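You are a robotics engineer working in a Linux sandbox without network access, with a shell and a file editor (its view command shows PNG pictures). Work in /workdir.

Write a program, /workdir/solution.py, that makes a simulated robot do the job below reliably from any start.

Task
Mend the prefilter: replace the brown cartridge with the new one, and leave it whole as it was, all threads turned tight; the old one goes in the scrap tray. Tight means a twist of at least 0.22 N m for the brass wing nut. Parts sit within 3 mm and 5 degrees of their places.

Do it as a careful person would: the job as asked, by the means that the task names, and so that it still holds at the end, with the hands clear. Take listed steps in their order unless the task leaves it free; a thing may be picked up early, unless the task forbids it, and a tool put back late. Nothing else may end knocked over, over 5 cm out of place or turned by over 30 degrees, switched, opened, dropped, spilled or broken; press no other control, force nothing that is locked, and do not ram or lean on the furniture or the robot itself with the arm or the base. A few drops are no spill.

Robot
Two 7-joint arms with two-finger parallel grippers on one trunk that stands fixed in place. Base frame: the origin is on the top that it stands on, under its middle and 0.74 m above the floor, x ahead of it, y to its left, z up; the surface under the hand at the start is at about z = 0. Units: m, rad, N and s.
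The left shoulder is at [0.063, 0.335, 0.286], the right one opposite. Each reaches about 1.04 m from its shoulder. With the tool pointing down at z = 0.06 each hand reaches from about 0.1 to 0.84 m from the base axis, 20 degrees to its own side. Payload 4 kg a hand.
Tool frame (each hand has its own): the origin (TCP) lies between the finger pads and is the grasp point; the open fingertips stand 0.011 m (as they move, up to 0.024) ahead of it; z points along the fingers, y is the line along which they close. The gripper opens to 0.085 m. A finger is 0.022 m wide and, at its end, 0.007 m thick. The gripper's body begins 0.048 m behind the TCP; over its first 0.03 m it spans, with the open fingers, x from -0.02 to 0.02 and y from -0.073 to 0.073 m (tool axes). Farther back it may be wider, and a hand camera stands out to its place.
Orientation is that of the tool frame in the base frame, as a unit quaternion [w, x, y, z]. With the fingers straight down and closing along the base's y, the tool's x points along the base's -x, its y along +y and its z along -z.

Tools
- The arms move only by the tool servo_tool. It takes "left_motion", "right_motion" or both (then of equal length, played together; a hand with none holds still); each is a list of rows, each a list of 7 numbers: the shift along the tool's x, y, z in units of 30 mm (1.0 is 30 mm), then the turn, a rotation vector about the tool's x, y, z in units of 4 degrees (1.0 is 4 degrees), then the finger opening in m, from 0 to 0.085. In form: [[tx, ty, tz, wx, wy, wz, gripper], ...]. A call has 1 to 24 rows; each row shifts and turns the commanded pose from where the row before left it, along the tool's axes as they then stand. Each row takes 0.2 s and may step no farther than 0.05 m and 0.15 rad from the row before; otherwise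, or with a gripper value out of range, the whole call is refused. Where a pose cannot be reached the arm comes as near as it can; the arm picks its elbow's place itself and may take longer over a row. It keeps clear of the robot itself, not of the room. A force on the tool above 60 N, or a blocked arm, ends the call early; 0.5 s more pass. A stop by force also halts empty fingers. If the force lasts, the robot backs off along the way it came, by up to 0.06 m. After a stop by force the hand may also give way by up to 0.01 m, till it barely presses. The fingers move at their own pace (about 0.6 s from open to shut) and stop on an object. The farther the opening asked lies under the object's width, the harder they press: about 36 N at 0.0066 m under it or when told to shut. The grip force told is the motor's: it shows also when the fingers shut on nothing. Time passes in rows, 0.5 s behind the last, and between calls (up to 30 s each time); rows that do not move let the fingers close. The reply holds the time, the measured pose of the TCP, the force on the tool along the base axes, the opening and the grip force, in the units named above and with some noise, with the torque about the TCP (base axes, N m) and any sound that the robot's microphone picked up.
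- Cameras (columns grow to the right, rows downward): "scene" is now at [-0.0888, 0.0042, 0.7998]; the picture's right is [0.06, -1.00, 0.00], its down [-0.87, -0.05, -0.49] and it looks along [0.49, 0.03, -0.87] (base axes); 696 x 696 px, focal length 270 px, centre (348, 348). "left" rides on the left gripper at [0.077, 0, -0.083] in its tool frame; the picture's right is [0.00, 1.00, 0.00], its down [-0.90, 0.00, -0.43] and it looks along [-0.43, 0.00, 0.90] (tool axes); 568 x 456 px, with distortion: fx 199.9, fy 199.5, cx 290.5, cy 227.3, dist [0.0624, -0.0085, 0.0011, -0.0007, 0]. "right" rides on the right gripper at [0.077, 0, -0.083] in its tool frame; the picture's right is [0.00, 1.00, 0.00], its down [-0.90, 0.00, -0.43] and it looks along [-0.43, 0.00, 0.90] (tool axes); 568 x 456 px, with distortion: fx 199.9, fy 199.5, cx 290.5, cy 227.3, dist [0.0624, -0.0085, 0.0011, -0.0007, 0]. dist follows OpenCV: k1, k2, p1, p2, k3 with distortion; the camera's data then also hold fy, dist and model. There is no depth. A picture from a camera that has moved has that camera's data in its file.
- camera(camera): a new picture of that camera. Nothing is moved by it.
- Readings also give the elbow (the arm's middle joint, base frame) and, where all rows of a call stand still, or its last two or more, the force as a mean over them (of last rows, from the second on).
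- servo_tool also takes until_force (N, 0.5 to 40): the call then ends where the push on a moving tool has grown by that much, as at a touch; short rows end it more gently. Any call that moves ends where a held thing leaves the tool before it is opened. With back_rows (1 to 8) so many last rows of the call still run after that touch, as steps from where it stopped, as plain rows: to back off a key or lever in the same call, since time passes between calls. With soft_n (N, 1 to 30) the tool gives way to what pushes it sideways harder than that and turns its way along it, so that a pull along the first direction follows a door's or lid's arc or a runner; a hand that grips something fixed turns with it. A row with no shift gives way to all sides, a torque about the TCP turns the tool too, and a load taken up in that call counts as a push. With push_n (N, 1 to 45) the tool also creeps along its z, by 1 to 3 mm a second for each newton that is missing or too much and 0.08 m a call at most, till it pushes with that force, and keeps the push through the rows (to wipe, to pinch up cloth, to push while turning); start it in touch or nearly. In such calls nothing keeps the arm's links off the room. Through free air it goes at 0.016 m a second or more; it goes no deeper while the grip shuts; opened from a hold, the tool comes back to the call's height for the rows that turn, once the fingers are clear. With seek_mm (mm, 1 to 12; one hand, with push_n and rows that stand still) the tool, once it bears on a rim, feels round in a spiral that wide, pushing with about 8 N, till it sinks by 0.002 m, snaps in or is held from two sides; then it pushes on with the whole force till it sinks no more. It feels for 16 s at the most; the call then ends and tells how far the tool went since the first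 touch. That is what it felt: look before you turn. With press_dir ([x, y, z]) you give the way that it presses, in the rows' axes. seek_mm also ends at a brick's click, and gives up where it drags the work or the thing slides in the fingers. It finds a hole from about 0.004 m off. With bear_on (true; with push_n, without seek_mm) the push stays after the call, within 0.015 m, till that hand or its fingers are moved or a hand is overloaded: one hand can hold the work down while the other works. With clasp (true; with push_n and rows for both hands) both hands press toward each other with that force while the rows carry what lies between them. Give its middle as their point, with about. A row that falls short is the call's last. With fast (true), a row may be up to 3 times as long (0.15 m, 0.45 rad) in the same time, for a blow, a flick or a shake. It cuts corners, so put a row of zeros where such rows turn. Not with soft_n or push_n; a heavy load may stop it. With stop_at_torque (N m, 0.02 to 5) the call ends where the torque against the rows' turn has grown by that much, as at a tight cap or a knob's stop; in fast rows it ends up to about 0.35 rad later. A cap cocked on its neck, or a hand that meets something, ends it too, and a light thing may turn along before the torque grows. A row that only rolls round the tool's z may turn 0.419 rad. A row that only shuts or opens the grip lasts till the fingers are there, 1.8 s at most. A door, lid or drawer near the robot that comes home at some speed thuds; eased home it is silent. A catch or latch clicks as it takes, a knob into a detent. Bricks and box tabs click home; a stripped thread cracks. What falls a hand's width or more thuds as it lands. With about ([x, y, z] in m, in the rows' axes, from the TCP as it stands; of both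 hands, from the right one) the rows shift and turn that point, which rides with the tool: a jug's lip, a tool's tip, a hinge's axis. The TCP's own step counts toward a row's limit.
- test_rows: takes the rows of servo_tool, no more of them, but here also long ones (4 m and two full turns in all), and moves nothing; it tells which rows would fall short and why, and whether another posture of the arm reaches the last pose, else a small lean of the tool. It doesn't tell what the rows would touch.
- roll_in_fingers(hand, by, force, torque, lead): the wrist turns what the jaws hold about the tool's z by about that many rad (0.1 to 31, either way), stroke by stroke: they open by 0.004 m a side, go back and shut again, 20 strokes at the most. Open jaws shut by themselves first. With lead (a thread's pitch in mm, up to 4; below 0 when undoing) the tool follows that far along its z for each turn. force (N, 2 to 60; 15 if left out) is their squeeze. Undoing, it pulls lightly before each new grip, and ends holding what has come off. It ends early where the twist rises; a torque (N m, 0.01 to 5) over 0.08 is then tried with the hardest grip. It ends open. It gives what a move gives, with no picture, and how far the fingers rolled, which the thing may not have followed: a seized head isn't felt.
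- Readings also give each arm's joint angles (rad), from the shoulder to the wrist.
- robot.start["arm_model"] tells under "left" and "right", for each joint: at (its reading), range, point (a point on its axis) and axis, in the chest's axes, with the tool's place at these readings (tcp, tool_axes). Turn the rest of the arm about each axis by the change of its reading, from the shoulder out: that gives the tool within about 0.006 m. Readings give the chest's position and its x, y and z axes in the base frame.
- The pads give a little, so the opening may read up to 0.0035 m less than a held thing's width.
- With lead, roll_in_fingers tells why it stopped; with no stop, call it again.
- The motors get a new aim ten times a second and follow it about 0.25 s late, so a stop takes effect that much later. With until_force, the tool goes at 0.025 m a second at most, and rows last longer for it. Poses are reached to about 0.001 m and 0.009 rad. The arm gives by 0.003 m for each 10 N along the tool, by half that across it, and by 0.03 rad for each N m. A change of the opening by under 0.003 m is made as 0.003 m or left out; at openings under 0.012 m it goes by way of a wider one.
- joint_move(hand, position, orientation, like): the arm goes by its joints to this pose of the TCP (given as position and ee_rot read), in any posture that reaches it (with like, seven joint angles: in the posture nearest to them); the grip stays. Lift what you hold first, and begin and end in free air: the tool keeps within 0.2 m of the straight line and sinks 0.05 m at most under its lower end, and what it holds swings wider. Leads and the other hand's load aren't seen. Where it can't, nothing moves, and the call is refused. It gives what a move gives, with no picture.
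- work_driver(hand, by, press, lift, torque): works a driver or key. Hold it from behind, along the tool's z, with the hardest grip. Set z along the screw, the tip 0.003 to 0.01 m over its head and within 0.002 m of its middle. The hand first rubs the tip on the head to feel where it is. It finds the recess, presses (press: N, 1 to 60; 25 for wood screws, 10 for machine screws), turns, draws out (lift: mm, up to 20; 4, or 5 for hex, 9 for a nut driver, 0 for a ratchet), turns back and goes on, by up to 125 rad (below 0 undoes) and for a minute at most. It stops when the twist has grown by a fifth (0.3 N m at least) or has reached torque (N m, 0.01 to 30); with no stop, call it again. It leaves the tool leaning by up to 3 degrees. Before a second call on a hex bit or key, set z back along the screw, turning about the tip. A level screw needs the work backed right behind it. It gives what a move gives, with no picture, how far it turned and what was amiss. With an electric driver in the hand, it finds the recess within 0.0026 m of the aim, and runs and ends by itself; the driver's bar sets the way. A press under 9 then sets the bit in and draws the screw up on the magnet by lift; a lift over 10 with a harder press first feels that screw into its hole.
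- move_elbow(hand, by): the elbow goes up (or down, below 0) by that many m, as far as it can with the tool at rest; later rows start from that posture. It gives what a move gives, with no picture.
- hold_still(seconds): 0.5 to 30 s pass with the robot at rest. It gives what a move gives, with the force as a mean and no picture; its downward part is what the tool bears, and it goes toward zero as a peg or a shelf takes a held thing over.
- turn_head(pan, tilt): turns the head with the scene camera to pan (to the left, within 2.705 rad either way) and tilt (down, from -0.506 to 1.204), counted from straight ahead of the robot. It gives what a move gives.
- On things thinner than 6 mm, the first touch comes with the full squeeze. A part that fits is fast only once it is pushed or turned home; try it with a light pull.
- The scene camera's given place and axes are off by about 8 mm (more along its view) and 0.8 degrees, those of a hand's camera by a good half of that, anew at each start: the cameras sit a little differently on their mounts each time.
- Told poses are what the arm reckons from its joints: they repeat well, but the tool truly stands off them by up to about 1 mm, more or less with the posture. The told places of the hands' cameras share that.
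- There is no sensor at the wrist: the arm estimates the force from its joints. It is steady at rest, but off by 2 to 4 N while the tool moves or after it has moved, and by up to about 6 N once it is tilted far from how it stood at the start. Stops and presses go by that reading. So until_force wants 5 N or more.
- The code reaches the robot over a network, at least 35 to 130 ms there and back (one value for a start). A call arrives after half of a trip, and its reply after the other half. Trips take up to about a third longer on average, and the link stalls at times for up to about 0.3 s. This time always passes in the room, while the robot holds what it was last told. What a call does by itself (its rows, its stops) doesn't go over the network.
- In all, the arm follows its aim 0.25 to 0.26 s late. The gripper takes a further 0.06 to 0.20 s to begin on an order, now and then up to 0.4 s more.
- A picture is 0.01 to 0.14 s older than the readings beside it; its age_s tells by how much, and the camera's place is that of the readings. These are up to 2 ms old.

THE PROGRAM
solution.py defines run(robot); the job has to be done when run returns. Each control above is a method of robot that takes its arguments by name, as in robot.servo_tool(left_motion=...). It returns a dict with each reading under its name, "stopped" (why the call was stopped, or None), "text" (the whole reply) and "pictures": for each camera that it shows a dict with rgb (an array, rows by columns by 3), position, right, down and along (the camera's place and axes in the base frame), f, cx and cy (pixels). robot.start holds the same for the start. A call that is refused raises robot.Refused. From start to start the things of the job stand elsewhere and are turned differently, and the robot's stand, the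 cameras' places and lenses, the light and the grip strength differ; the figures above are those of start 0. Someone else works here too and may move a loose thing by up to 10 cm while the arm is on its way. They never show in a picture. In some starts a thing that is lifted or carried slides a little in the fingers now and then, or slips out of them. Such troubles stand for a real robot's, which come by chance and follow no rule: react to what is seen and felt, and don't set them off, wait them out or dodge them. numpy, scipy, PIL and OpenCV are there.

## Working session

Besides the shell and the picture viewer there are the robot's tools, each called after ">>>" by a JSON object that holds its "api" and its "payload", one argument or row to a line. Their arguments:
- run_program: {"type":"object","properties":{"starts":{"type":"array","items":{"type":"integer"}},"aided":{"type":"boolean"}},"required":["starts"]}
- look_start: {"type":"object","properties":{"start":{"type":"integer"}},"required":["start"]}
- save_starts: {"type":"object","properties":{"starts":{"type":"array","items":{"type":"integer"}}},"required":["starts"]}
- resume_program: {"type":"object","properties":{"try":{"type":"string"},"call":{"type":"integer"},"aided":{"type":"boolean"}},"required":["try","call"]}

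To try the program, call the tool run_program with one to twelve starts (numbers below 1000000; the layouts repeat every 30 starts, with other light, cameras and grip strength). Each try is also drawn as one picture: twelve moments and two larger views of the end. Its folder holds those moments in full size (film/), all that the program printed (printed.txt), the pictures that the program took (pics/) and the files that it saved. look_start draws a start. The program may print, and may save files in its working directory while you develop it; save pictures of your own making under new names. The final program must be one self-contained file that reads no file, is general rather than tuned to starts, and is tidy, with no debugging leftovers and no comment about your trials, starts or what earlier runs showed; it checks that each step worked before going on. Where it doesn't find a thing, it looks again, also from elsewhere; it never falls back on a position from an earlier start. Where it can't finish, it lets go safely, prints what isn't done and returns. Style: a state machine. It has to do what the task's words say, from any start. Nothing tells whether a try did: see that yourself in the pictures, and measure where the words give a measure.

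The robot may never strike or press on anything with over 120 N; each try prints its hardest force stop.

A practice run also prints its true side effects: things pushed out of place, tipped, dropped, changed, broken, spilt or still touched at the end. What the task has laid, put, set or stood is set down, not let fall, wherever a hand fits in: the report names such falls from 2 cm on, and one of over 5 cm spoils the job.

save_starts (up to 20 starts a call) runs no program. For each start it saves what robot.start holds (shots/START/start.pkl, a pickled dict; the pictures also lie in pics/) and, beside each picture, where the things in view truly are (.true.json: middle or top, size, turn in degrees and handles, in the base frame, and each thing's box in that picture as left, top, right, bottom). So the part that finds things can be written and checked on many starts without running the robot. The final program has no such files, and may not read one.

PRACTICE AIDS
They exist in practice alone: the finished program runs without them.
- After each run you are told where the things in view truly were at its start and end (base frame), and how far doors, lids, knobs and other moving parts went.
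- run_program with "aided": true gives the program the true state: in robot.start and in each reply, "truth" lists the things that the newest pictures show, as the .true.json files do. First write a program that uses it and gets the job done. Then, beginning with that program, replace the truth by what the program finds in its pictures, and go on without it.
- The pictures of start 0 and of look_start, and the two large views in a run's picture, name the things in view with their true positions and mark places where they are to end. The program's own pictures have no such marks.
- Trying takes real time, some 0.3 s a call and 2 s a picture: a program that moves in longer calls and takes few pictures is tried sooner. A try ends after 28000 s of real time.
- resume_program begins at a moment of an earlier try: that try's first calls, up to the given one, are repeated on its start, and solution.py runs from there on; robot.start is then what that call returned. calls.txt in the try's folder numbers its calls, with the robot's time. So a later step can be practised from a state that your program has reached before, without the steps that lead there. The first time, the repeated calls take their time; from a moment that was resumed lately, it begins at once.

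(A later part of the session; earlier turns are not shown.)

```bash
cd /workdir; sed -n 1,480p dev/main.py
```

```text
"""Change the cartridge of a well-water prefilter.

The filter is a stack on a threaded rod: cartridge, clear dome, wing nut. A state
machine (Job) takes the stack apart, scraps the old cartridge and builds it up
again. Everything is found in pictures; every descent is guarded by force. A part
that has moved or fallen is looked for, stood up if need be, and taken again.

Units are m, rad, N and N m; places are in the base frame.
"""
import math
from dataclasses import dataclass, replace

import cv2
import numpy as np
from scipy import optimize
from scipy.spatial import cKDTree
from scipy.spatial.transform import Rotation

PI = math.pi
UP = np.array([0.0, 0.0, 1.0])


# ---------------------------------------------------------------- geometry

def at(xy, z):
    return np.array([xy[0], xy[1], z], float)


def heading(angle):
    return np.array([math.cos(angle), math.sin(angle)])


def apart(a, b):
    """Level distance between points, or arrays of points."""
    return np.linalg.norm(np.asarray(a)[..., :2] - np.asarray(b)[..., :2], axis=-1)


def wrap(angle):
    return (angle + PI) % (2 * PI) - PI


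def circle(count):
    return np.arange(count) * 2 * PI / count


def attitude(yaw, tilt):
    """Axes that are tipped about y, then turned about the vertical."""
    (c, s), (ct, st) = heading(yaw), heading(tilt)
    return np.array([[c * ct, -s, c * st], [s * ct, c, s * st], [-st, 0.0, ct]])


def tool_axes(yaw, lean=0.0):
    """Fingers down, camera on the side away from yaw; a lean above 0 lowers the camera."""
    return attitude(yaw, PI - lean)


def offsets(reach, cell):
    steps = np.arange(-round(reach / cell), round(reach / cell) + 1) * cell
    return np.meshgrid(steps, steps, indexing="ij")


def level_grid(centre, z, reach, cell):
    x, y = offsets(reach, cell)
    return np.stack([centre[0] + x, centre[1] + y, np.full_like(x, z)], -1)


def column(xy, radius, height):
    """Points on an upright cylinder that stands on the table."""
    ring = [xy[:2] + r * heading(a) for a in circle(12) for r in (radius / 2, radius)]
    return np.array([at(p, z) for p in ring for z in np.arange(height, 0, -0.015)])


# ---------------------------------------------------------------- what things look like

def box(x0, x1, y0, y1):
    """A strip from x0 to x1, from y0 to y1 off the x axis on both sides."""
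    return lambda x, y: (x0 <= x) & (x <= x1) & (y0 <= abs(y)) & (abs(y) <= y1)


def boxes(x0, x1, y0, y1):
    """The same strip together with its mirror image."""
    return lambda x, y: box(x0, x1, y0, y1)(abs(x), y)


def band(inner, outer):
    return lambda x, y: (inner <= np.hypot(x, y)) & (np.hypot(x, y) <= outer)


@dataclass(frozen=True)
class Pattern:
    """A thing from above: patches (colour, wanted or not, shape) on a level plane."""
    z: float
    size: float
    period: float
    patches: tuple


FILTER = Pattern(0.03, 0.13, PI, (
    ("red", True, box(0.08, 0.12, 0, 0.009)),
    ("red", True, box(-0.12, -0.08, 0, 0.009)),
    ("red", False, boxes(0.08, 0.12, 0.025, 0.04)),
    ("blue", True, boxes(0, 0.04, 0, 0.04))))
TRAY = Pattern(0.02, 0.11, PI, (
    ("green", True, boxes(0, 0.068, 0, 0.083)),
    ("wood", False, boxes(0, 0.068, 0, 0.083))))
NUT_AFAR = Pattern(0.012, 0.04, PI, (
    ("brass", True, boxes(0, 0.006, 0, 0.022)),
    ("brass", False, boxes(0.015, 0.025, 0, 0.025)),
    ("white", False, band(0.028, 0.04))))
NUT_WINGS = Pattern(0.014, 0.03, PI, (
    ("brass", True, band(0.005, 0.009)),
    ("brass", True, boxes(0, 0.003, 0.011, 0.025)),
    ("brass", False, boxes(0.006, 0.012, 0.011, 0.025))))
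NUT_LYING = Pattern(0.011, 0.035, 2 * PI, (
    ("brass", True, box(-0.0115, 0.002, 0, 0.009)),
    ("brass", True, box(0.001, 0.0115, 0.016, 0.026)),
    ("brass", False, box(0.005, 0.014, 0, 0.008)),
    ("brass", False, box(-0.016, -0.007, 0.018, 0.028))))
DOME_STANDING = Pattern(0.147, 0.04, 0, (
    ("blue", True, band(0.007, 0.016)),
    ("blue", False, band(0.023, 0.036)),
    ("white", False, band(0.045, 0.05))))
DOME_LYING = Pattern(0.04, 0.1, 2 * PI, (
    ("blue", True, box(0.053, 0.072, 0, 0.017)),
    ("blue", False, box(0.075, 0.085, 0, 0.02)),
    ("blue", False, box(-0.07, 0.045, 0, 0.035)),
    ("glass", True, box(-0.07, 0.045, 0, 0.037)),
    ("glass", False, box(-0.07, 0.045, 0.042, 0.052))))


def standing_cartridge(colour):
    return Pattern(0.11, 0.04, 0, (
        (colour, True, band(0.013, 0.024)),
        ("white", False, band(0, 0.007)),
        (colour, False, band(0.03, 0.04))))


def lying_cartridge(colour):
    return Pattern(0.026, 0.08, PI, (
        (colour, True, boxes(0, 0.053, 0, 0.022)),
        (colour, False, boxes(0, 0.053, 0.029, 0.04)),
        (colour, False, boxes(0.06, 0.07, 0, 0.022))))


# ---------------------------------------------------------------- the parts

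STANDING, LYING, INVERTED = 0.0, PI / 2, PI


@dataclass(frozen=True)
class Part:
    """Heights count from the part's foot."""
    name: str
    colour: str
    height: float
    radius: float
    face: float        # height of the flat face round the bore
    bore: float        # radius of the bore
    rim: float         # radius within which that face is even
    width: float       # between the fingers
    grip: float        # height of the TCP when it is held from above
    seat: float        # height of the foot over the table when it is put on the rod
    looks: tuple       # (tilt, pattern) for each way in which it can rest
    lifting: tuple     # grips from above when it lies: (along, z, turn, width)
    righting: tuple    # the leaning grip that stands it up: (along, z, lean, width)

    @property
    def carry(self):
        return max(SAFE_HEIGHT, self.grip + ROD_TOP + 0.017)


def cartridge(name, colour):
    return Part(name, colour, height=0.11, radius=0.026, face=0.11, bore=0.01, rim=0.02,
                width=0.052, grip=0.111, seat=0.053,
                looks=((STANDING, standing_cartridge(colour)), (LYING, lying_cartridge(colour))),
                lifting=((0.0, 0.031, 0.0, 0.052),), righting=(0.04, 0.028, PI / 4, 0.052))


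OLD = cartridge("brown cartridge", "brown")
NEW = cartridge("new cartridge", "white")
DOME = Part("dome", "blue", height=0.147, radius=0.0385, face=0.147, bore=0.005, rim=0.012,
            width=0.035, grip=0.151, seat=0.045,
            looks=((STANDING, DOME_STANDING), (LYING, DOME_LYING)),
            lifting=((0.066, 0.048, 0.0, 0.035),), righting=(0.0775, 0.045, PI / 4, 0.035))
NUT = Part("wing nut", "brass", height=0.023, radius=0.0088, face=0.014, bore=0.0043, rim=0.008,
           width=0.0176, grip=0.026, seat=0.2, looks=((STANDING, NUT_AFAR),),
           lifting=((0.007, 0.023, 0.0, 0.052), (-0.004, 0.026, PI / 2, 0.015)),
           righting=(0.017, 0.023, math.radians(55), 0.052))

ROD_TOP = 0.207
NUT_HOME = 0.192       # the nut's foot when it is screwed down
NUT_SPAN = 0.052
FLATS = PI / 8         # the hub's flats lie this far off the wings
HALF_PITCH = 0.000625
TIGHT = 0.9            # twist to reach; the reading wanders by a third of it
TRAY_FLOOR = 0.004
TRAY_INSIDE = np.array([0.067, 0.082])

WORKSPACE = np.array([0.3, -0.1])
SAFE_HEIGHT = 0.32     # the empty hand passes over everything
HOVER = 0.045
OPEN = 0.085
CAMERA_OFFSET = 0.077
ROOMY = 0.04           # a wider gap than this is no better


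@dataclass(frozen=True)
class Pose:
    """Where a loose part rests. Its z runs from foot to top, the nut's wings along its y."""
    xy: np.ndarray
    yaw: float = 0.0
    tilt: float = STANDING
    floor: float = 0.0

    def middle(self, part):
        return at(self.xy, self.floor + (part.radius if self.tilt == LYING else part.height / 2))

    def footprint(self, part):
        """Columns (xy, radius, height) that cover the part."""
        top = 2 * self.middle(part)[2]
        if part is NUT:
            return [(self.xy, NUT_SPAN / 2, top)]
        ends = np.linspace(-1, 1, 5) * (part.height / 2 - part.radius / 2) * math.sin(self.tilt)
        return [(self.xy + along * heading(self.yaw), part.radius, top) for along in ends]


@dataclass(frozen=True)
class Grip:
    place: np.ndarray
    axes: np.ndarray
    width: float
    result: float      # the tilt in which the part can be set down with this grip
    cost: float = 0.0

    @property
    def opening(self):
        return min(OPEN, self.width + 0.03)

    @property
    def straight(self):
        return self.result == STANDING and self.axes[2, 2] < -0.999


def upright_grips(part, pose):
    if part is NUT:
        yaws = [pose.yaw + side * PI / 2 + flat for side in (-1, 1) for flat in (-FLATS, FLATS)]
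    else:
        yaws = circle(24)
    grips = []
    for lean in (0.0, -0.3, 0.3, -0.55, 0.55):
        z = pose.floor + part.grip - (0.006 if lean and part.colour != "brass" and part is not DOME else 0.0)
        cost = 0.025 + 0.01 * abs(lean) if lean else 0.0
        grips += [Grip(at(pose.xy, z), tool_axes(yaw, lean), part.width, pose.tilt, cost) for yaw in yaws]
    return grips


def lifting_grips(part, pose):
    return [Grip(at(pose.xy + along * heading(pose.yaw), pose.floor + z),
                 tool_axes(pose.yaw + turn + flip), width, LYING, 0.03)
            for along, z, turn, width in part.lifting for flip in (0.0, PI)]


def righting_grip(part, pose):
    """From the top end, leaning, so that the part stands once the wrist has rolled over."""
    along, z, lean, width = part.righting
    place = at(pose.xy + along * heading(pose.yaw), pose.floor + z)
    return Grip(place, tool_axes(pose.yaw, -lean), width, STANDING)


# ---------------------------------------------------------------- pictures

def ramp(value, zero, one):
    return np.clip((value - zero) / (one - zero), 0.0, 1.0)


def smear(image, kernel):
    return cv2.filter2D(image, -1, kernel.astype(np.float32), borderType=cv2.BORDER_REPLICATE)


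class View:
    """A picture with its camera. Colours are judged against the wood of the table."""

    def __init__(self, camera, picture, correction, wood):
        self.told_place = np.array(picture["position"], float)
        self.told_axes = np.array([picture[key] for key in ("right", "down", "along")], float).T
        self.focal = np.array([picture["f"], picture.get("fy", picture["f"])])
        self.centre = np.array([picture["cx"], picture["cy"]])
        self.lens = np.array(picture.get("dist", np.zeros(5)), float)
        self.correct(correction)

        level = np.log(cv2.GaussianBlur(np.asarray(picture["rgb"], np.float32), (0, 0), 0.7) + 4)
        red, green, blue = np.moveaxis(level, -1, 0)
        tone = np.dstack([green, red - green, green - blue])
        self.clear = np.ones_like(green)
        if camera != "scene":
            self.clear[int(0.55 * len(green)):] = 0  # the fingers show below this row
        self.wood = self.wood_tone(tone, wood)

        light, warm, yellow = np.moveaxis(tone - self.wood, -1, 0)
        cool, gold = -(warm + yellow), yellow - warm
        self.maps = {
            "light": light,
            "gold": gold,
            "wood": ramp(np.hypot(warm, yellow), 0.12, 0.08) * ramp(light, 0.65, 0.5),
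            "red": ramp(warm - abs(yellow), 0.12, 0.27),
            "green": ramp(-warm, 0.3, 0.45),
            "blue": ramp(cool, 0.26, 0.38) * ramp(yellow, -0.1, -0.17),
            "glass": ramp(cool, 0.05, 0.18) * ramp(light, 0.7, 0.5),
            "white": ramp(light + 2 * np.minimum(cool, 0.2), 0.45, 0.8)
                     * ramp(cool, 0.02, 0.1) * ramp(cool, 0.48, 0.38),
            "brass": ramp(gold, 0.1, 0.3) * ramp(warm, -0.3, -0.2),
            "brown": ramp(np.minimum(warm, yellow), 0.06, 0.15) * ramp(gold, 0.25, 0.12),
        }

    def correct(self, correction):
        """Shift and turn the camera on its mount."""
        self.place = self.told_place + self.told_axes @ correction[:3]
        self.axes = self.told_axes @ Rotation.from_rotvec(correction[3:]).as_matrix()

    def wood_tone(self, tone, guess):
        """The commonest tone near the guess, on the plane of the table."""
        table = level_grid(WORKSPACE, 0.0, 0.32, 0.006)
        samples = self.sample(tone, table)[self.sample(self.clear, table) > 0.99]
        if guess is None:
            by_warmth = samples[samples[:, 1].argsort()]
            guess = np.median(by_warmth[len(samples) // 2: len(samples) * 4 // 5], 0)
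        for _ in range(3):
            alike = np.linalg.norm((samples - guess)[:, 1:], axis=1) < 0.06
            if alike.sum() > 100:
                guess = np.median(samples[alike], 0)
        return guess

    def project(self, points):
        x, y, z = np.moveaxis((points - self.place) @ self.axes, -1, 0)
        x, y = (np.clip(v / np.maximum(z, 1e-6), -3, 3) for v in (x, y))
        k1, k2, p1, p2, k3 = self.lens
        r = np.minimum(x * x + y * y, 5.0)
        gain = 1 + r * (k1 + r * (k2 + r * k3))
        bent = [x * gain + 2 * p1 * x * y + p2 * (r + 2 * x * x),
                y * gain + 2 * p2 * x * y + p1 * (r + 2 * y * y)]
        return np.stack(bent, -1) * self.focal + self.centre

    def sample(self, image, grid):
        pixels = self.project(grid).astype(np.float32)
        return cv2.remap(image, pixels[..., 0], pixels[..., 1], cv2.INTER_LINEAR)

    def slope(self, point):
        """Level shift for each m of height along the line of sight to a point."""
        return (point - self.place)[:2] / (point - self.place)[2]


def share(views, colour, grid):
    """For each point, the share of the views that see it in that colour."""
    seen = sum(view.sample(view.clear, grid) for view in views)
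    found = sum(view.sample(view.maps[colour] * view.clear, grid) for view in views)
    return found / np.maximum(seen, min(2, len(views)))


def search(views, pattern, centre, reach, cell, count=1, turns=24):
    """The best fits (score from 0 to 1, xy, yaw) of a pattern within reach of a centre."""
    grid = level_grid(centre, pattern.z, reach + pattern.size, cell)
    maps = {colour: share(views, colour, grid) for colour, _, _ in pattern.patches}
    x, y = offsets(pattern.size, cell)
    yaws = np.arange(max(1, round(turns * pattern.period / PI))) * PI / turns
    scores = np.ones((len(yaws), *grid.shape[:2]), np.float32)
    for score, yaw in zip(scores, yaws):
        c, s = heading(yaw)
        for colour, wanted, shape in pattern.patches:
            inside = shape(c * x + s * y, c * y - s * x)
            found = smear(maps[colour], inside / max(inside.sum(), 1))
            score *= found if wanted else 1 - found
    top = scores.max(0) * (apart(grid, centre) <= reach)
    fits = []
    for _ in range(count):
        i, j = np.unravel_index(top.argmax(), top.shape)
        fits.append((top[i, j], grid[i, j, :2], yaws[scores[:, i, j].argmax()]))
        top = top * (apart(grid, grid[i, j]) > 0.05)
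    return fits


def find_bore(view, part, near, reach, shade="light"):
    """The middle of a part's bore, at the height of near; None if it isn't clearly seen.

    The bore is darker than the face round it; with the rod in the nut it is less golden.
    """
    cell = max(part.bore / 20, reach / 150)
    radius = np.hypot(*offsets(part.rim, cell))
    disc = (radius <= part.rim) / np.sum(radius <= part.rim)
    step = np.clip((radius - part.bore) / (0.25 * part.bore), -1, 1)
    step -= np.sum(step * disc)
    step /= math.sqrt(np.sum(step ** 2 * disc))
    face = disc * (radius > 1.2 * part.bore)

    grid = level_grid(near, near[2], reach + part.rim, cell)
    patch = view.sample(view.maps[shade], grid)
    spread = smear(patch ** 2, disc) - smear(patch, disc) ** 2
    match = smear(patch, step * disc) / np.sqrt(spread + 0.03 ** 2)
    match *= smear(view.sample(view.maps[part.colour], grid), face / face.sum()) > 0.25
    match *= apart(grid, near) <= reach
    best = np.unravel_index(match.argmax(), match.shape)
    return grid[best] if match[best] > 0.7 else None


def fit_mount(views, marks):
    """From several sightings of one mark: the camera's error, the mark's xy, the misfit in pixels."""
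    pixels = [view.project(mark) for view, mark in zip(views, marks)]
    likely = np.array([0.004] * 3 + [0.007] * 3)

    def misfit(guess):
        for view in views:
            view.correct(guess[:6])
        mark = at(guess[6:], marks[0][2])
        errors = [view.project(mark) - pixel for view, pixel in zip(views, pixels)]
        return np.concatenate([*errors, 0.4 * guess[:6] / likely])

    start = np.concatenate([np.zeros(6), np.median(marks, 0)[:2]])
    fit = optimize.least_squares(misfit, start, x_scale=0.005, loss="soft_l1", f_scale=0.8).x
    return fit[:6], fit[6:], np.mean(abs(misfit(fit)[:-6]))


def carve(views):
    """Points that may be solid: the views see no table through them."""
    ground = level_grid(WORKSPACE, 0.0, 0.7, 0.01)
    solid = np.ones(ground.shape[:2], bool)
    levels = np.arange(0.0, 0.4, 0.02)
    top = np.full(solid.shape, -1.0)
    for z in levels:
        grid = ground + z * UP
        seen = sum(view.sample(view.clear, grid) for view in views)
        through = 0.0
        for view in views:
            low = view.maps["wood"] + view.maps["green"] * (z > 0.03)
            through = through + view.sample(cv2.erode(low * view.clear, np.ones((3, 3))), grid)
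        # Shaded feet take on the table's colour, so low levels need no footing.
        solid = (solid | (z < 0.09)) & (through < np.clip(0.25 * seen, 0.6, 1.5))
        top[solid] = z
    return np.concatenate([ground[top >= z] + z * UP for z in levels])


# ---------------------------------------------------------------- the arms

class Trouble(Exception):
    """A step did not work out."""


class Slipped(Trouble):
    """The held part has left the fingers."""


class Arm:
    """One arm. Keeps the commanded pose, since servo rows are steps from it."""

    def __init__(self, robot, name, home):
        self.robot, self.name, self.home = robot, name, np.array(home)
        self.side = 1 if name == "right" else -1
        model = robot.start["arm_model"][name]
        joints = np.array(model["point"])
        self.shoulder = np.array(robot.start["chest position"]) + at(joints[0], joints[1][2])
        self.links = [np.linalg.norm(b - a) for a, b in (
            (joints[1], joints[3]), (joints[3], joints[5]), (joints[5], np.array(model["tcp"])))]
        self.low, self.high = np.array(model["range"]).T
        self.reply = robot.start
        self.opening = OPEN
        self.load = None  # width of what the fingers carry
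        self.adopt_pose()

    def read(self, key):
        return np.array(self.reply[f"{self.name}_{key}"])

    def adopt_pose(self):
        w, x, y, z = self.read("ee_rot")
        self.place, self.axes = self.read("position"), Rotation.from_quat([x, y, z, w]).as_matrix()

    def posture(self, place, axes):
        """Joint angles for a pose with the elbow up; None if they are too near their ends."""
        upper, fore, hand = self.links
        x, y, z = place - hand * axes[:, 2] - self.shoulder
        bend = (x * x + y * y + z * z - upper ** 2 - fore ** 2) / (2 * upper * fore)
        if abs(bend) > 0.95:
            return None
```

```bash
cd /workdir; sed -n 480,1100p dev/main.py
```

```text
            return None
        swing, elbow = math.atan2(y, x), math.acos(bend)
        lift = math.atan2(math.hypot(x, y), z) - math.atan2(fore * math.sin(elbow), upper + fore * bend)
        wrist = attitude(swing, lift + elbow).T @ axes
        twist, roll = math.atan2(wrist[1, 2], wrist[0, 2]), math.atan2(-wrist[2, 1], wrist[2, 0])
        flex = math.acos(np.clip(wrist[2, 2], -1, 1))
        angles = np.array([self.side * swing, lift, 0, elbow, -self.side * twist, flex, -self.side * roll])
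        spare = np.minimum(angles - self.low, self.high - angles)
        return angles if np.all(spare > [0.5, 0.1, 0, 0.07, 0.3, 0.07, 0.3]) and flex > 0.25 else None

    def hand_spheres(self, place, axes, opening):
        """Centres and radii of spheres that cover fingers, gripper, wrist and camera."""
        spheres = np.array(
            [[0, side * y, z, r] for side in (-1, 1) for y, z, r in (
                (opening / 2 + 0.004, 0.005, 0.01), (opening / 2 + 0.012, -0.02, 0.014),
                (opening / 4 + 0.033, -0.055, 0.02))]
            + [[0, 0, z, 0.045] for z in (-0.1, -0.16, -0.22, -0.28)]
            + [[0.08, 0, -0.092, 0.025], [0.06, -0.025, -0.16, 0.03], [0.06, 0.025, -0.16, 0.03]])
        return place + spheres[:, :3] @ axes.T, spheres[:, 3]

    def merit(self, obstacles, place, axes, opening, over=SAFE_HEIGHT):
        """How good a pose is to come down to: the gap round the hand, less a little for wrist travel."""
        angles = self.posture(place, axes)
        if angles is None or self.posture(at(place, max(over, place[2])), axes) is None:
            return -math.inf
        centres, radii = self.hand_spheres(place, axes, opening)
        if np.min(centres[:, 2] - radii) < 0.002:
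            return -math.inf
        gap = np.min(obstacles.query(centres, distance_upper_bound=0.1)[0] - radii)
        return min(gap, ROOMY) - 0.001 * abs(angles[6] - self.read("joint angles")[6])

    def rows_to(self, place, axes=None, pace=0.03):
        turn = np.zeros(3) if axes is None else Rotation.from_matrix(self.axes.T @ axes).as_rotvec()
        shift = place - self.place
        count = math.ceil(max(np.linalg.norm(shift) / pace, np.linalg.norm(turn) / 0.14, 1))
        return self.rows(shift, turn, count)

    def rows_round(self, angle, rise=0.0, pace=0.4):
        """Turn about the vertical, anticlockwise from above, with the fingers down."""
        return self.rows(rise * UP, -angle * UP, math.ceil(abs(angle) / pace))

    def rows_grip(self, opening):
        self.opening = opening
        return self.rows(np.zeros(3), np.zeros(3), 1)

    def rows(self, shift, turn, count):
        rows, step = [], Rotation.from_rotvec(turn / count).as_matrix()
        for _ in range(count):
            row = [*(self.axes.T @ shift / count / 0.03), *(turn / count / math.radians(4)), self.opening]
            rows.append([float(value) for value in row])
            self.axes = self.axes @ step
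        self.place = self.place + shift
        return rows

    def note(self, reply, guarded=False):
        """Take in a reply; tell whether a guard stopped the call."""
        self.reply = reply
        stopped = reply["stopped"]
        if stopped:
            self.adopt_pose()
        if self.load and ("left the tool" in (stopped or "") or self.read("opening") < self.load - 0.008):
            self.load = None
            raise Slipped("the part slipped out of the fingers")
        if stopped and not guarded:
            raise Trouble(f"the {self.name} arm was stopped: {stopped}")
        return bool(stopped)

    def play(self, rows, **guard):
        for first in range(0, len(rows), 24):
            motion = {f"{self.name}_motion": rows[first:first + 24]}
            if self.note(self.robot.servo_tool(**motion, **guard), bool(guard)):
                return True
        return False

    def fingers(self, opening):
        self.load = None
        self.play(self.rows_grip(opening))

    def move(self, place, axes=None, within=0.002):
        """A straight move through free air, corrected by the measured place."""
        for _ in range(4):
            self.play(self.rows_to(place, axes))
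            if np.linalg.norm(self.read("position") - place) <= within:
                return
            self.place = self.read("position")
        raise Trouble(f"the {self.name} hand fell short of its aim")

    def feel_down(self, z, force):
        """Go straight down to z; tell whether something was touched on the way."""
        return self.play(self.rows_to(at(self.place, z), pace=force / 1500), until_force=force)

    def lower(self, z):
        """Go down to z where nothing should be in the way."""
        aim = at(self.place, z)
        if self.feel_down(z, 14) or np.linalg.norm(self.read("position") - aim) > 0.004:
            raise Trouble(f"the {self.name} hand was held up on its way down")

    def rise(self, z):
        if self.place[2] < z - 0.002:
            self.move(at(self.place, z))

    def go(self, place, axes, over=SAFE_HEIGHT):
        """Up to the height over, across by the joints, and down to the pose."""
        above = at(place, max(over, place[2]))
        angles = self.posture(above, axes)
        if angles is None:
            raise Trouble(f"the place is out of the {self.name} arm's reach")
        self.rise(over)
        x, y, z, w = Rotation.from_matrix(axes).as_quat().tolist()
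        self.note(self.robot.joint_move(hand=self.name, position=above.tolist(),
                                        orientation=[w, x, y, z], like=angles.tolist()))
        self.place, self.axes = above, axes
        if np.linalg.norm(self.read("position") - above) > 0.004:
            self.adopt_pose()
            raise Trouble(f"the {self.name} hand fell short of its aim")
        if place[2] < above[2]:
            self.lower(place[2])

    def go_home(self):
        if np.linalg.norm(self.place - self.home) > 0.01:
            self.go(self.home, tool_axes(PI))


# ---------------------------------------------------------------- the job

TABLE, SCRAP, ROD = "on the table", "in the scrap tray", "on the filter"
TAKE_APART = [(NUT, TABLE), (DOME, TABLE)]
BUILD_UP = [(NEW, ROD), (DOME, ROD), (NUT, ROD)]
MOST_SETBACKS = 15
MOST_STATES = 250


@dataclass(frozen=True)
class Hold:
    """A part in the fingers, with the tool's pose in the part's own frame."""
    arm: Arm
    grip: Grip
    offset: np.ndarray
    axes: np.ndarray

    def tool_pose(self, part, pose):
        frame = attitude(pose.yaw, pose.tilt)
        return pose.middle(part) + frame @ self.offset, frame @ self.axes


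class Job:
    """The state machine. Each state does one thing, checks it and returns the next state."""

    def __init__(self, robot):
        self.robot = robot
        self.right = Arm(robot, "right", (0.30, -0.47, 0.45))
        self.left = Arm(robot, "left", (0.28, 0.27, 0.45))
        self.arms = (self.right, self.left)
        self.corrections = {camera: np.zeros(6) for camera in ("scene", "left", "right")}
        self.wood = dict.fromkeys(self.corrections)
        self.views = []         # pictures since anything last fell
        self.clutter = None     # points that the hands keep away from
        self.axis = None        # xy of the rod
        self.pipes = None       # yaw of the filter's pipes
        self.tray = None
        self.on_rod = {OLD, DOME, NUT}
        self.poses = {}         # loose parts whose pose is known
        self.hints = {}         # where to look first for the others
        self.hold = None
        self.steps = [(NEW, TABLE), *TAKE_APART, (OLD, SCRAP), *BUILD_UP, (OLD, SCRAP)]
        self.thread = None      # half turns that it took to undo the nut
        self.half_turns = 0
        self.setbacks = 0

    def run(self):
        state = self.decide
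        for _ in range(MOST_STATES):
            try:
                state = state()
            except (Trouble, self.robot.Refused) as trouble:
                print(f"{state.__name__}: {trouble}")
                self.setbacks += 1
                state = self.take_stock if isinstance(trouble, Slipped) else self.back_off
            if state is None:
                print("Done: the new cartridge is in, the nut is tight, the old cartridge is in the tray.")
                return
            if self.setbacks > MOST_SETBACKS:
                break
        self.give_up()

    @property
    def part(self):
        return self.steps[0][0]

    @property
    def goal(self):
        return self.steps[0][1]

    # -------- states

    def decide(self):
        """Choose what the first open step needs next."""
        if self.axis is None:
            return self.survey
        if not self.steps:
            return self.withdraw
        part, goal = self.steps[0]
        if self.hold:
            if goal == SCRAP and self.tray_spots(self.hold):
                return self.scrap
            return self.mount if goal == ROD and self.fit_to_mount(self.hold) else self.park
        if part in self.on_rod:
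            if part is NUT:
                return self.tighten if goal == ROD else self.unscrew
            return self.tick_off if goal == ROD else self.take_off
        if part not in self.poses:
            return self.find
        pose = self.poses[part]
        reached = self.in_tray(pose.xy, part.radius) if goal == SCRAP else goal == TABLE and pose.tilt == STANDING
        return self.tick_off if reached else self.pick

    def tick_off(self):
        part, goal = self.steps.pop(0)
        print(f"The {part.name} is {goal}.")
        return self.decide

    def survey(self):
        """Find the tray and the filter."""
        for wide in (False, True):
            views = self.overview(wide)
            score, xy, yaw = search(views, TRAY, WORKSPACE, 0.6, 0.005)[0]
            if score < 0.4:
                continue
            self.tray = Pose(xy, yaw)
            for score, xy, yaw in search(views, FILTER, WORKSPACE, 0.35, 0.004, count=3):
                if score > 0.05 and self.calibrate(xy):
                    self.pipes = yaw
                    self.clutter = carve(self.views)
                    return self.decide
        raise Trouble("the filter or the tray was not found")

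    def find(self):
        """Look for the part where it was last, then all over the table."""
        part = self.part
        for xy in self.guesses(part):
            pose = self.examine(part, xy)
            if pose:
                self.poses[part] = pose
                self.clutter = carve(self.views)
                return self.decide
        self.setbacks += MOST_SETBACKS // 3
        raise Trouble(f"the {part.name} was not found")

    def unscrew(self):
        """Undo the nut by half turns; a light pull after each tells when it is free."""
        arm = self.right
        z = NUT_HOME + NUT.grip
        self.straddle_nut(z, -FLATS)
        for _ in range(30):
            before = arm.read("position")[2]
            arm.play(arm.rows_grip(0.0) + arm.rows_round(PI, HALF_PITCH)
                     + arm.rows_to(arm.place + 0.004 * UP) + arm.rows_grip(0.0))
            self.check_width(arm, NUT.width)
            self.half_turns += 1
            z += HALF_PITCH
            if arm.read("position")[2] - before > 0.003:
                break
            arm.play(arm.rows_grip(0.07) + arm.rows_to(at(self.axis, z)) + arm.rows_round(-PI))
        else:
            raise Trouble("the nut does not come off")
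        self.thread = self.thread or self.half_turns
        grip = Grip(at((0, 0), NUT.grip), tool_axes(PI / 2 - FLATS), NUT.width, STANDING)
        self.take(arm, grip, Pose(np.zeros(2)))
        arm.play(arm.rows_round(-PI))  # turning back brings the elbow up again
        return self.decide

    def take_off(self):
        """Lift the dome or a cartridge off the rod."""
        part = self.part
        pose = Pose(self.axis, floor=part.seat)
        grips = [grip for grip in upright_grips(part, pose) if grip.straight]
        arm, grip = self.choose_grip(grips, pose, self.obstacles([(self.axis, 0.06, 0.0)]))
        self.engage(arm, grip.opening).go(grip.place, grip.axes)
        arm.fingers(0.0)
        self.take(arm, grip, pose)
        return self.decide

    def pick(self):
        """Take a loose part in the way that suits its pose and the room round it."""
        part = self.part
        pose = self.poses.pop(part)
        self.hints[part] = pose.xy
        options = [(grip, way) for way in self.readings(part, pose) for grip in self.grips(part, way)]
        arm, grip = self.choose_grip([grip for grip, _ in options], pose, self.obstacles(pose.footprint(part)))
        pose = next(way for option, way in options if option is grip)
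        self.engage(arm, OPEN).go(grip.place + HOVER * UP, grip.axes)
        if grip.straight and arm is self.right:
            centred = self.centre_over(arm, part, pose)
            if centred is None:
                print(f"The {part.name} is not where it was.")
                return self.find
            grip = replace(grip, place=at(centred.xy, grip.place[2]))
            pose = centred
        arm.fingers(grip.opening)
        if arm.feel_down(grip.place[2], 10) and arm.place[2] > grip.place[2] + 0.008:
            raise Trouble(f"the fingers did not get down beside the {part.name}")
        arm.fingers(0.0)
        self.take(arm, grip, pose)
        return self.decide

    def park(self):
        """Set the held part down on a free stretch of the table."""
        part, hold = self.part, self.hold
        obstacles = self.obstacles()
        tilt = hold.grip.result
        size = max(radius + apart(xy, (0, 0)) for xy, radius, _ in Pose(np.zeros(2), 0, tilt).footprint(part))
        spots = level_grid(self.axis, 0.0, 0.44, 0.02).reshape(-1, 3)
        room = np.minimum(obstacles.query(spots)[0] - size, 0.08) - 0.1 * apart(spots, self.axis)
        for arm in {hold.arm, self.right}:
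            room -= abs(apart(spots, arm.shoulder) - 0.44) > 0.16

        def merit(pose):
            after = self.right.merit(obstacles, *self.next_grip(part, pose), OPEN)
            return min(after, self.put_merit(obstacles, hold, pose))

        options = [(room[i], Pose(spots[i, :2], yaw, tilt)) for i in np.argsort(-room)[:40] for yaw in circle(16)]
        worth, pose = max(((gap + merit(pose), pose) for gap, pose in options), key=lambda option: option[0])
        if worth == -math.inf:
            raise Trouble(f"there is no free place for the {part.name}")
        return self.set_down(pose)

    def scrap(self):
        """Put the old cartridge in the tray, after a fresh look at where the tray is."""
        hold = self.hold
        for _ in range(3):
            obstacles = self.obstacles([(self.tray.xy, 0.12, 0.0)])
            spots = self.tray_spots(hold)
            if not spots:
                return self.decide
            pose = max(spots, key=lambda spot: self.put_merit(obstacles, hold, spot))
            place, axes = hold.tool_pose(OLD, pose)
            hold.arm.go(at(place, OLD.carry), axes, OLD.carry)
            self.locate_tray([self.look(hold.arm.name), self.look("scene")])
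            if apart(self.tray.xy, pose.xy) < 0.02:
                return self.set_down(pose)
        raise Trouble("the tray keeps moving")

    def mount(self):
        """Thread the held part on the rod, down to its seat."""
        part, hold, arm = self.part, self.hold, self.right
        obstacles = self.obstacles([(self.axis, 0.06, 0.0)])
        poses = [Pose(self.axis, yaw, floor=part.seat) for yaw in circle(24)]
        pose = max(poses, key=lambda option: self.put_merit(obstacles, hold, option))
        place, axes = hold.tool_pose(part, pose)
        arm.go(at(place, part.grip + ROD_TOP + 0.012), axes, part.carry)
        arm.move(arm.place, within=0.0007)
        for attempt in range(4):
            if arm.feel_down(place[2] - 0.012, 7) and abs(arm.place[2] - place[2]) < 0.0045:
                self.release(OPEN if part is not NUT else 0.05)
                self.on_rod.add(part)
                self.half_turns = 0
                return self.decide
            if attempt == 3 or arm.read("position")[2] < place[2] - 0.0045:
                break
            arm.play(arm.rows_grip(0.0) * 2, push_n=8, seek_mm=5)
            arm.adopt_pose()
            arm.move(arm.place + 0.002 * UP)
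        raise Trouble(f"the {part.name} did not come down on its seat")

    def tighten(self):
        """Run the nut down by half turns till it bears, then draw it tight."""
        arm = self.right
        z = NUT_HOME + NUT.grip + 0.001
        self.straddle_nut(z, FLATS)
        bears = False
        while not bears and self.half_turns < self.thread + 6:
            arm.play(arm.rows_grip(0.07) + arm.rows_to(at(self.axis, z)) + arm.rows_round(PI))
            rest = tool_yaw(arm.axes) - PI
            bears = arm.play(arm.rows_grip(0.0) + arm.rows_round(-PI, -HALF_PITCH, 0.2), stop_at_torque=0.7)
            self.check_width(arm, NUT.width)
            self.half_turns += 1
        twist = self.draw_tight(arm) if bears else 0.0
        arm.fingers(0.07)
        arm.rise(ROD_TOP + 0.05)
        arm.move(arm.place, tool_axes(rest))
        if bears and twist < TIGHT / 2:
            self.half_turns -= 1
            raise Trouble("the nut is not tight yet")
        if not bears or self.half_turns < self.thread - 2:
            self.steps[:1] = [*TAKE_APART, (NEW, TABLE), *BUILD_UP]
            raise Trouble("the nut did not run down as far as it came up")
        print(f"The nut took a twist of {twist:.2f} N m.")
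        self.doubt(OLD)
        return self.tick_off

    def take_stock(self):
        """After a slip: see whether the part fell on the rod, and map the table anew."""
        part = self.part
        self.hold = None
        self.views = []
        for arm in self.arms:
            arm.fingers(OPEN)
        self.hints.pop(part, None)
        view = self.peer(self.axis, SAFE_HEIGHT, 0.0)
        face = Pattern(part.seat + part.face, part.rim, 0, ((part.colour, True, band(1.3 * part.bore, part.rim)),))
        if search([view], face, self.axis, 0.004, 0.0005)[0][0] > 0.6:
            self.on_rod.add(part)
            if self.goal == ROD and part is not NUT:
                self.steps.insert(0, (part, TABLE))
        return self.decide

    def back_off(self):
        """After a step that failed: get clear, and put down whatever is held."""
        for arm in self.arms:
            arm.adopt_pose()
            if not arm.load:
                arm.fingers(min(OPEN, float(arm.read("opening")) + 0.03))
            arm.rise(self.part.carry if arm.load else SAFE_HEIGHT)
        return self.park if self.hold else self.decide

    def withdraw(self):
        for arm in self.arms:
            arm.go_home()

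    def give_up(self):
        """Set down what is held, clear the hands and tell what is left undone."""
        for move in (self.park, self.let_go, self.withdraw):
            try:
                if self.hold or move == self.withdraw:
                    move()
            except (Trouble, self.robot.Refused) as trouble:
                print(f"{move.__name__}: {trouble}")
        for part, goal in dict.fromkeys(self.steps):
            if goal != TABLE:
                print(f"Not done: the {part.name} is not yet safely {goal}.")

    # -------- seeing

    def look(self, camera):
        picture = self.robot.camera(camera=camera)["pictures"][camera]
        view = View(camera, picture, self.corrections[camera], self.wood[camera])
        if self.wood[camera] is None:
            self.wood[camera] = view.wood
        self.views = [*self.views[-24:], view]
        return view

    def overview(self, wide):
        """Pictures from the head and both hands; if wide, from more places over the table."""
        for arm in reversed(self.arms):
            arm.go_home()
            arm.fingers(OPEN)
        self.robot.turn_head(pan=-0.1, tilt=1.1)
        views = [self.look(camera) for camera in self.corrections]
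        stations = [(self.right, xy) for xy in ((0.45, -0.35), (0.42, -0.05), (0.22, -0.1), (0.2, -0.6))]
        for arm, xy in stations + [(self.left, (0.42, 0.12)), (self.left, (0.2, 0.15))] if wide else []:
            for yaw in (-PI / 2, PI / 2):
                if arm.posture(at(xy, 0.4), tool_axes(yaw)) is not None:
                    self.engage(arm, OPEN).go(at(xy, 0.4), tool_axes(yaw))
                    views.append(self.look(arm.name))
        return views

    def calibrate(self, xy):
        """Sight the rod's tip from all round: that fixes the rod and the right camera's mount."""
        arm, views, marks = self.right, [], []
        azimuth = math.atan2(*(xy - arm.shoulder[:2])[::-1])
        stations = ((0.0, -1.1), (1.0, -0.7), (0.0, -2.0), (1.0, -2.9), (0.0, 1.9), (1.0, 1.0))
        for number, (aside, turn) in enumerate(stations):
            yaw = azimuth + turn
            place = at(xy + (1 - aside) * CAMERA_OFFSET * heading(yaw), SAFE_HEIGHT)
            if arm.posture(place, tool_axes(yaw)) is None:
                continue
            arm.go(place, tool_axes(yaw))
            for low in (False, True):
                if low and marks:
                    arm.lower(ROD_TOP + 0.05)
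                elif low or number % 2 == 0 and marks:
                    continue
                view = self.look(arm.name)
                mark = find_bore(view, NUT, at(xy, NUT_HOME + NUT.face), 0.015 if marks else 0.04, "gold")
                if mark is not None:
                    views.append(view)
                    marks.append(mark)
                    xy = np.mean(marks, 0)[:2]
            if number == 2 and not marks:
                return False
        if len(marks) < 5:
            return False
        correction, axis, misfit = fit_mount(views, marks)
        if misfit > 0.8:
            return False
        self.corrections[arm.name], self.axis = correction, axis
        return True

    def peer(self, xy, z, aside):
        """A picture from a hand at about height z whose camera is that far aside of xy."""
        options = []
        for arm, cost in ((self.right, 0.0), (self.left, 0.05)):
            obstacles = self.obstacles(idle=arm)
            for yaw in circle(24):
                for height in np.arange(z, SAFE_HEIGHT + 0.001, 0.04):
                    place = at(xy + (CAMERA_OFFSET - aside) * heading(yaw), height)
                    merit = arm.merit(obstacles, place, tool_axes(yaw), OPEN)
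                    risk = 1.0 if merit < 0.01 and height < SAFE_HEIGHT - 0.04 else 0.0
                    options.append((merit - cost - risk - 0.15 * (height - z), arm, place, tool_axes(yaw)))
        merit, arm, place, axes = max(options, key=lambda option: option[0])
        if merit == -math.inf:
            raise Trouble("no hand can look at that place")
        self.engage(arm, OPEN).go(place, axes)
        return self.look(arm.name)

    def guesses(self, part):
        if part in self.hints:
            yield self.hints.pop(part)
        for wide in (False, True):
            views = self.views if self.thread is None and not wide else self.overview(wide) + (
                [] if wide else [self.peer(self.axis, SAFE_HEIGHT, CAMERA_OFFSET)])
            self.clutter = carve(self.views)
            fits = [fit for _, pattern in part.looks
                    for fit in search(views, pattern, WORKSPACE, 0.6, 0.004, count=6, turns=8)]
            tried = []
            for score, xy, _ in sorted(fits, key=lambda fit: -fit[0]):
                if score > 0.03 and len(tried) < 4 and self.plausible(xy) and all(apart(xy, t) > 0.06 for t in tried):
                    tried.append(xy)
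                    yield xy

    def plausible(self, xy):
        """Whether a loose part could rest there within a hand's reach."""
        along, across = abs((xy - self.axis) @ attitude(self.pipes, 0.0)[:2, :2])
        on_filter = max(along, across) < 0.04 or along < 0.125 and across < 0.014
        reach = min(apart(xy, arm.shoulder) for arm in self.arms)
        return not on_filter and 0.06 < reach < 0.68 and apart(xy, (0, 0)) > 0.06

    def examine(self, part, xy):
        """The pose of the part if it rests near xy, from pairs of pictures taken over it."""
        for _ in range(4):
            views = [self.peer(xy, SAFE_HEIGHT, aside) for aside in (0.0, CAMERA_OFFSET)]
            fits = [(*fit, tilt) for tilt, pattern in part.looks
                    for fit in search(views, pattern, xy, 0.14, 0.002, count=3) if self.plausible(fit[1])]
            score, found, yaw, tilt = max(fits, key=lambda fit: fit[0], default=(0, xy, 0, 0))
            if score < 0.15:
                return None
            steady, xy = apart(found, xy) < 0.04, found
            if steady:
                break
        if part is OLD:
            self.locate_tray(views)
        pose = Pose(xy, yaw, tilt, TRAY_FLOOR if self.in_tray(xy, 0.0) else 0.0)
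        if part is NUT:
            return self.examine_nut(pose)
        if tilt == LYING:
            view = self.peer(xy, 0.16, 0.0)
            _, xy, yaw = search([view], dict(part.looks)[LYING], xy, 0.015, 0.001, turns=90)[0]
        return replace(pose, xy=xy, yaw=yaw)

    def examine_nut(self, pose):
        """From close by. A bore that faces up is higher when the nut stands on its wings."""
        above = self.peer(pose.xy, 0.08, 0.0)
        near = at(pose.xy, pose.floor + (NUT.face + NUT.height) / 2)
        first = find_bore(above, NUT, near, 0.015)
        if first is None:
            score, xy, yaw = search([above], NUT_LYING, pose.xy, 0.015, 0.0005, turns=60)[0]
            return replace(pose, xy=xy, yaw=yaw, tilt=LYING) if score > 0.3 else None
        aslant = self.peer(first[:2], 0.08, CAMERA_OFFSET)
        second = find_bore(aslant, NUT, first, 0.012)
        if second is None:
            return None
        spread = above.slope(first) - aslant.slope(second)
        higher = (second - first)[:2] @ spread / (spread @ spread)
        xy = first[:2] + higher * above.slope(first)
        wings = replace(NUT_WINGS, z=near[2] + higher)
        yaw = search([above], wings, xy, 0.001, 0.0005, turns=90)[0][2]
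        return replace(pose, xy=xy, yaw=yaw, tilt=INVERTED if higher > 0 else STANDING)

    def centre_over(self, arm, part, pose):
        """Bring the hand over the bore of a standing part, looking till the part stays put."""
        for _ in range(4):
            bore = find_bore(self.look(arm.name), part, at(pose.xy, pose.floor + part.face), 0.015)
            if bore is None:
                return None
            steady, pose = apart(bore, pose.xy) < 0.0012, replace(pose, xy=bore[:2])
            arm.move(at(bore, arm.place[2]), within=0.0007)
            if steady:
                return pose
        return None

    def locate_tray(self, views):
        score, xy, yaw = search(views, TRAY, self.tray.xy, 0.15, 0.004)[0]
        if score < 0.3:
            raise Trouble("the tray is not to be seen")
        self.tray = Pose(xy, yaw)

    def in_tray(self, xy, margin):
        return bool(np.all(abs((xy - self.tray.xy) @ attitude(self.tray.yaw, 0.0)[:2, :2]) < TRAY_INSIDE - margin))

    def doubt(self, part):
        """Have the part looked at again before it is counted on."""
        if part in self.poses:
            self.hints[part] = self.poses.pop(part).xy

    # -------- planning

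    def obstacles(self, leave_out=(), idle=None):
        """All that a hand must miss, as a tree of points, without the given columns."""
        columns = [(self.axis, DOME.radius, NUT_HOME), (np.array([-0.02, 0.0]), 0.055, 0.6)]
        columns += [(self.axis + along * heading(self.pipes), 0.012, 0.046) for along in np.arange(-0.12, 0.125, 0.02)]
        columns += [(self.axis + 0.045 * heading(self.pipes + PI / 4 + turn), 0.014, 0.03) for turn in circle(4)]
        columns += [(arm.shoulder, 0.05, 0.35) for arm in self.arms]
        columns += [item for part, pose in self.poses.items() for item in pose.footprint(part)]
        points = np.concatenate([self.clutter, *(column(*item) for item in columns)])
        for xy, radius, _ in leave_out:
            points = points[apart(points, xy) > radius + 0.01]
        return cKDTree(points)

    def readings(self, part, pose):
        """A lying cartridge has two ends alike, so either may become the top."""
        if pose.tilt == LYING and part in (OLD, NEW):
            return [pose, replace(pose, yaw=pose.yaw + PI)]
        return [pose]

    def grips(self, part, pose):
        if pose.tilt != LYING:
            return upright_grips(part, pose)
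        return lifting_grips(part, pose) + ([] if self.goal == SCRAP else [righting_grip(part, pose)])

    def next_grip(self, part, pose):
        grip = righting_grip(part, pose) if pose.tilt == LYING else upright_grips(part, pose)[0]
```

```bash
cd /workdir; sed -n '1100,$p' dev/main.py; wc dev/main.py
```

```text
        grip = righting_grip(part, pose) if pose.tilt == LYING else upright_grips(part, pose)[0]
        return grip.place, grip.axes

    def choose_grip(self, grips, pose, obstacles):
        """The best arm and grip. The right hand has the calibrated camera; the tray is the left's."""
        part, options = self.part, []
        for arm in self.arms:
            if self.goal == SCRAP:
                bonus = 0.0 if 0.27 < apart(self.tray.xy, arm.shoulder) < 0.6 else -0.1
                bonus += 0.005 * (arm is self.left)
            else:
                bonus = -0.04 * (arm is self.left)
            options += [(arm.merit(obstacles, grip.place, grip.axes, grip.opening, part.carry) - grip.cost + bonus,
                         arm, grip) for grip in grips]
        merit, arm, grip = max(options, key=lambda option: option[0])
        if merit == -math.inf:
            raise Trouble(f"the {part.name} is out of reach")
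        return arm, grip

    def put_merit(self, obstacles, hold, pose):
        return hold.arm.merit(obstacles, *hold.tool_pose(self.part, pose), hold.grip.opening, self.part.carry)

    def tray_spots(self, hold):
        """Poses of the old cartridge in the tray that the holding arm can reach."""
        tilt = hold.grip.result
        yaws = self.tray.yaw + (PI / 2 + circle(2) if tilt == LYING else circle(24))
        nothing = cKDTree(np.full((1, 3), 9.0))
        poses = [Pose(self.tray.xy, yaw, tilt, TRAY_FLOOR) for yaw in yaws]
        return [pose for pose in poses if self.put_merit(nothing, hold, pose) > -math.inf]

    def fit_to_mount(self, hold):
        return hold.grip.straight and hold.arm is self.right

    # -------- handling

    def engage(self, arm, opening):
        """Give the table to one arm."""
        for other in self.arms:
            if other is not arm:
                other.go_home()
        if arm.opening != opening:
            arm.rise(SAFE_HEIGHT)
            arm.fingers(opening)
        return arm

    def check_width(self, arm, width):
        if abs(arm.read("opening") - width) > 0.004:
            raise Trouble(f"the fingers closed to {arm.read('opening'):.3f} m, not on the {self.part.name}")

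    def take(self, arm, grip, pose):
        """Check the grip, note how the part sits in it, and lift."""
        part = self.part
        self.check_width(arm, grip.width)
        frame = attitude(pose.yaw, pose.tilt)
        self.hold = Hold(arm, grip, frame.T @ (grip.place - pose.middle(part)), frame.T @ grip.axes)
        arm.load = grip.width
        self.on_rod.discard(part)
        for xy, radius, _ in pose.footprint(part):
            self.clutter = self.clutter[apart(self.clutter, xy) > radius + 0.01]
        arm.rise(part.carry)

    def release(self, opening):
        arm, self.hold = self.hold.arm, None
        arm.fingers(opening)
        return arm

    def set_down(self, pose):
        """Lower the held part till it rests, let go, and look whether it stays there."""
        part, hold = self.part, self.hold
        place, axes = hold.tool_pose(part, pose)
        try:
            hold.arm.go(place + 0.02 * UP, axes, part.carry)
            if not hold.arm.feel_down(place[2] - 0.025, 7) or hold.arm.place[2] > place[2] + 0.012:
                raise Trouble(f"the {part.name} did not come to rest")
        except Trouble:
            self.clutter = np.concatenate([self.clutter, column(pose.xy, 0.01, 0.02)])
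            raise
        arm = self.release(OPEN if pose.tilt == INVERTED else hold.grip.opening)
        self.hints[part] = pose.xy
        if pose.tilt == INVERTED:
            self.topple(arm, pose)
        arm.rise(place[2] + HOVER)
        if hold.grip.straight and part is not NUT or hold.grip.straight:
            bore = find_bore(self.look(arm.name), part, at(pose.xy, pose.floor + part.face), 0.012)
            if bore is not None:
                self.poses[part] = replace(pose, xy=bore[:2])
        return self.decide

    def topple(self, arm, pose):
        """Tip a nut that stands on its wings onto its side, with one open finger."""
        arm.play(arm.rows_to(arm.place + at(0.05 * heading(pose.yaw), 0.0), pace=0.004), until_force=10)

    def let_go(self):
        self.hold.arm.feel_down(0.02, 7)
        self.release(OPEN).rise(SAFE_HEIGHT)

    def straddle_nut(self, z, flats):
        """Bring the open right hand round the nut's hub, at the clockwise end of a half turn."""
        arm, face = self.right, NUT_HOME + NUT.face + 0.004
        view = self.peer(self.axis, ROD_TOP + 0.05, 0.0)
        score, _, yaw = search([view], replace(NUT_WINGS, z=face), self.axis, 0.003, 0.0005, turns=90)[0]
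        if score < 0.4:
            self.on_rod.discard(NUT)
            raise Trouble("the nut is not on the rod")
        place = at(self.axis, z)
        for turn in circle(2):
            axes = tool_axes(yaw + PI / 2 - flats + turn)
            angles = arm.posture(place, axes)
            if angles is not None and angles[6] < 0.42:
                self.engage(arm, 0.07).go(place, axes)
                arm.move(place, within=0.0007)
                return
        raise Trouble("the nut is out of reach")

    def draw_tight(self, arm):
        """Turn on in small steps; return the twist, as the drop of the reading on letting go."""
        for _ in range(12):
            arm.play(arm.rows_round(-0.05))
            if arm.read("wrist_torque")[2] > TIGHT:
                break
        loaded = arm.read("wrist_torque")[2]
        arm.fingers(0.07)
        return loaded - arm.read("wrist_torque")[2]


def tool_yaw(axes):
    return math.atan2(-axes[0, 1], axes[1, 1])


def run(robot):
    Job(robot).run()
 1230  6350 53615 dev/main.py
```

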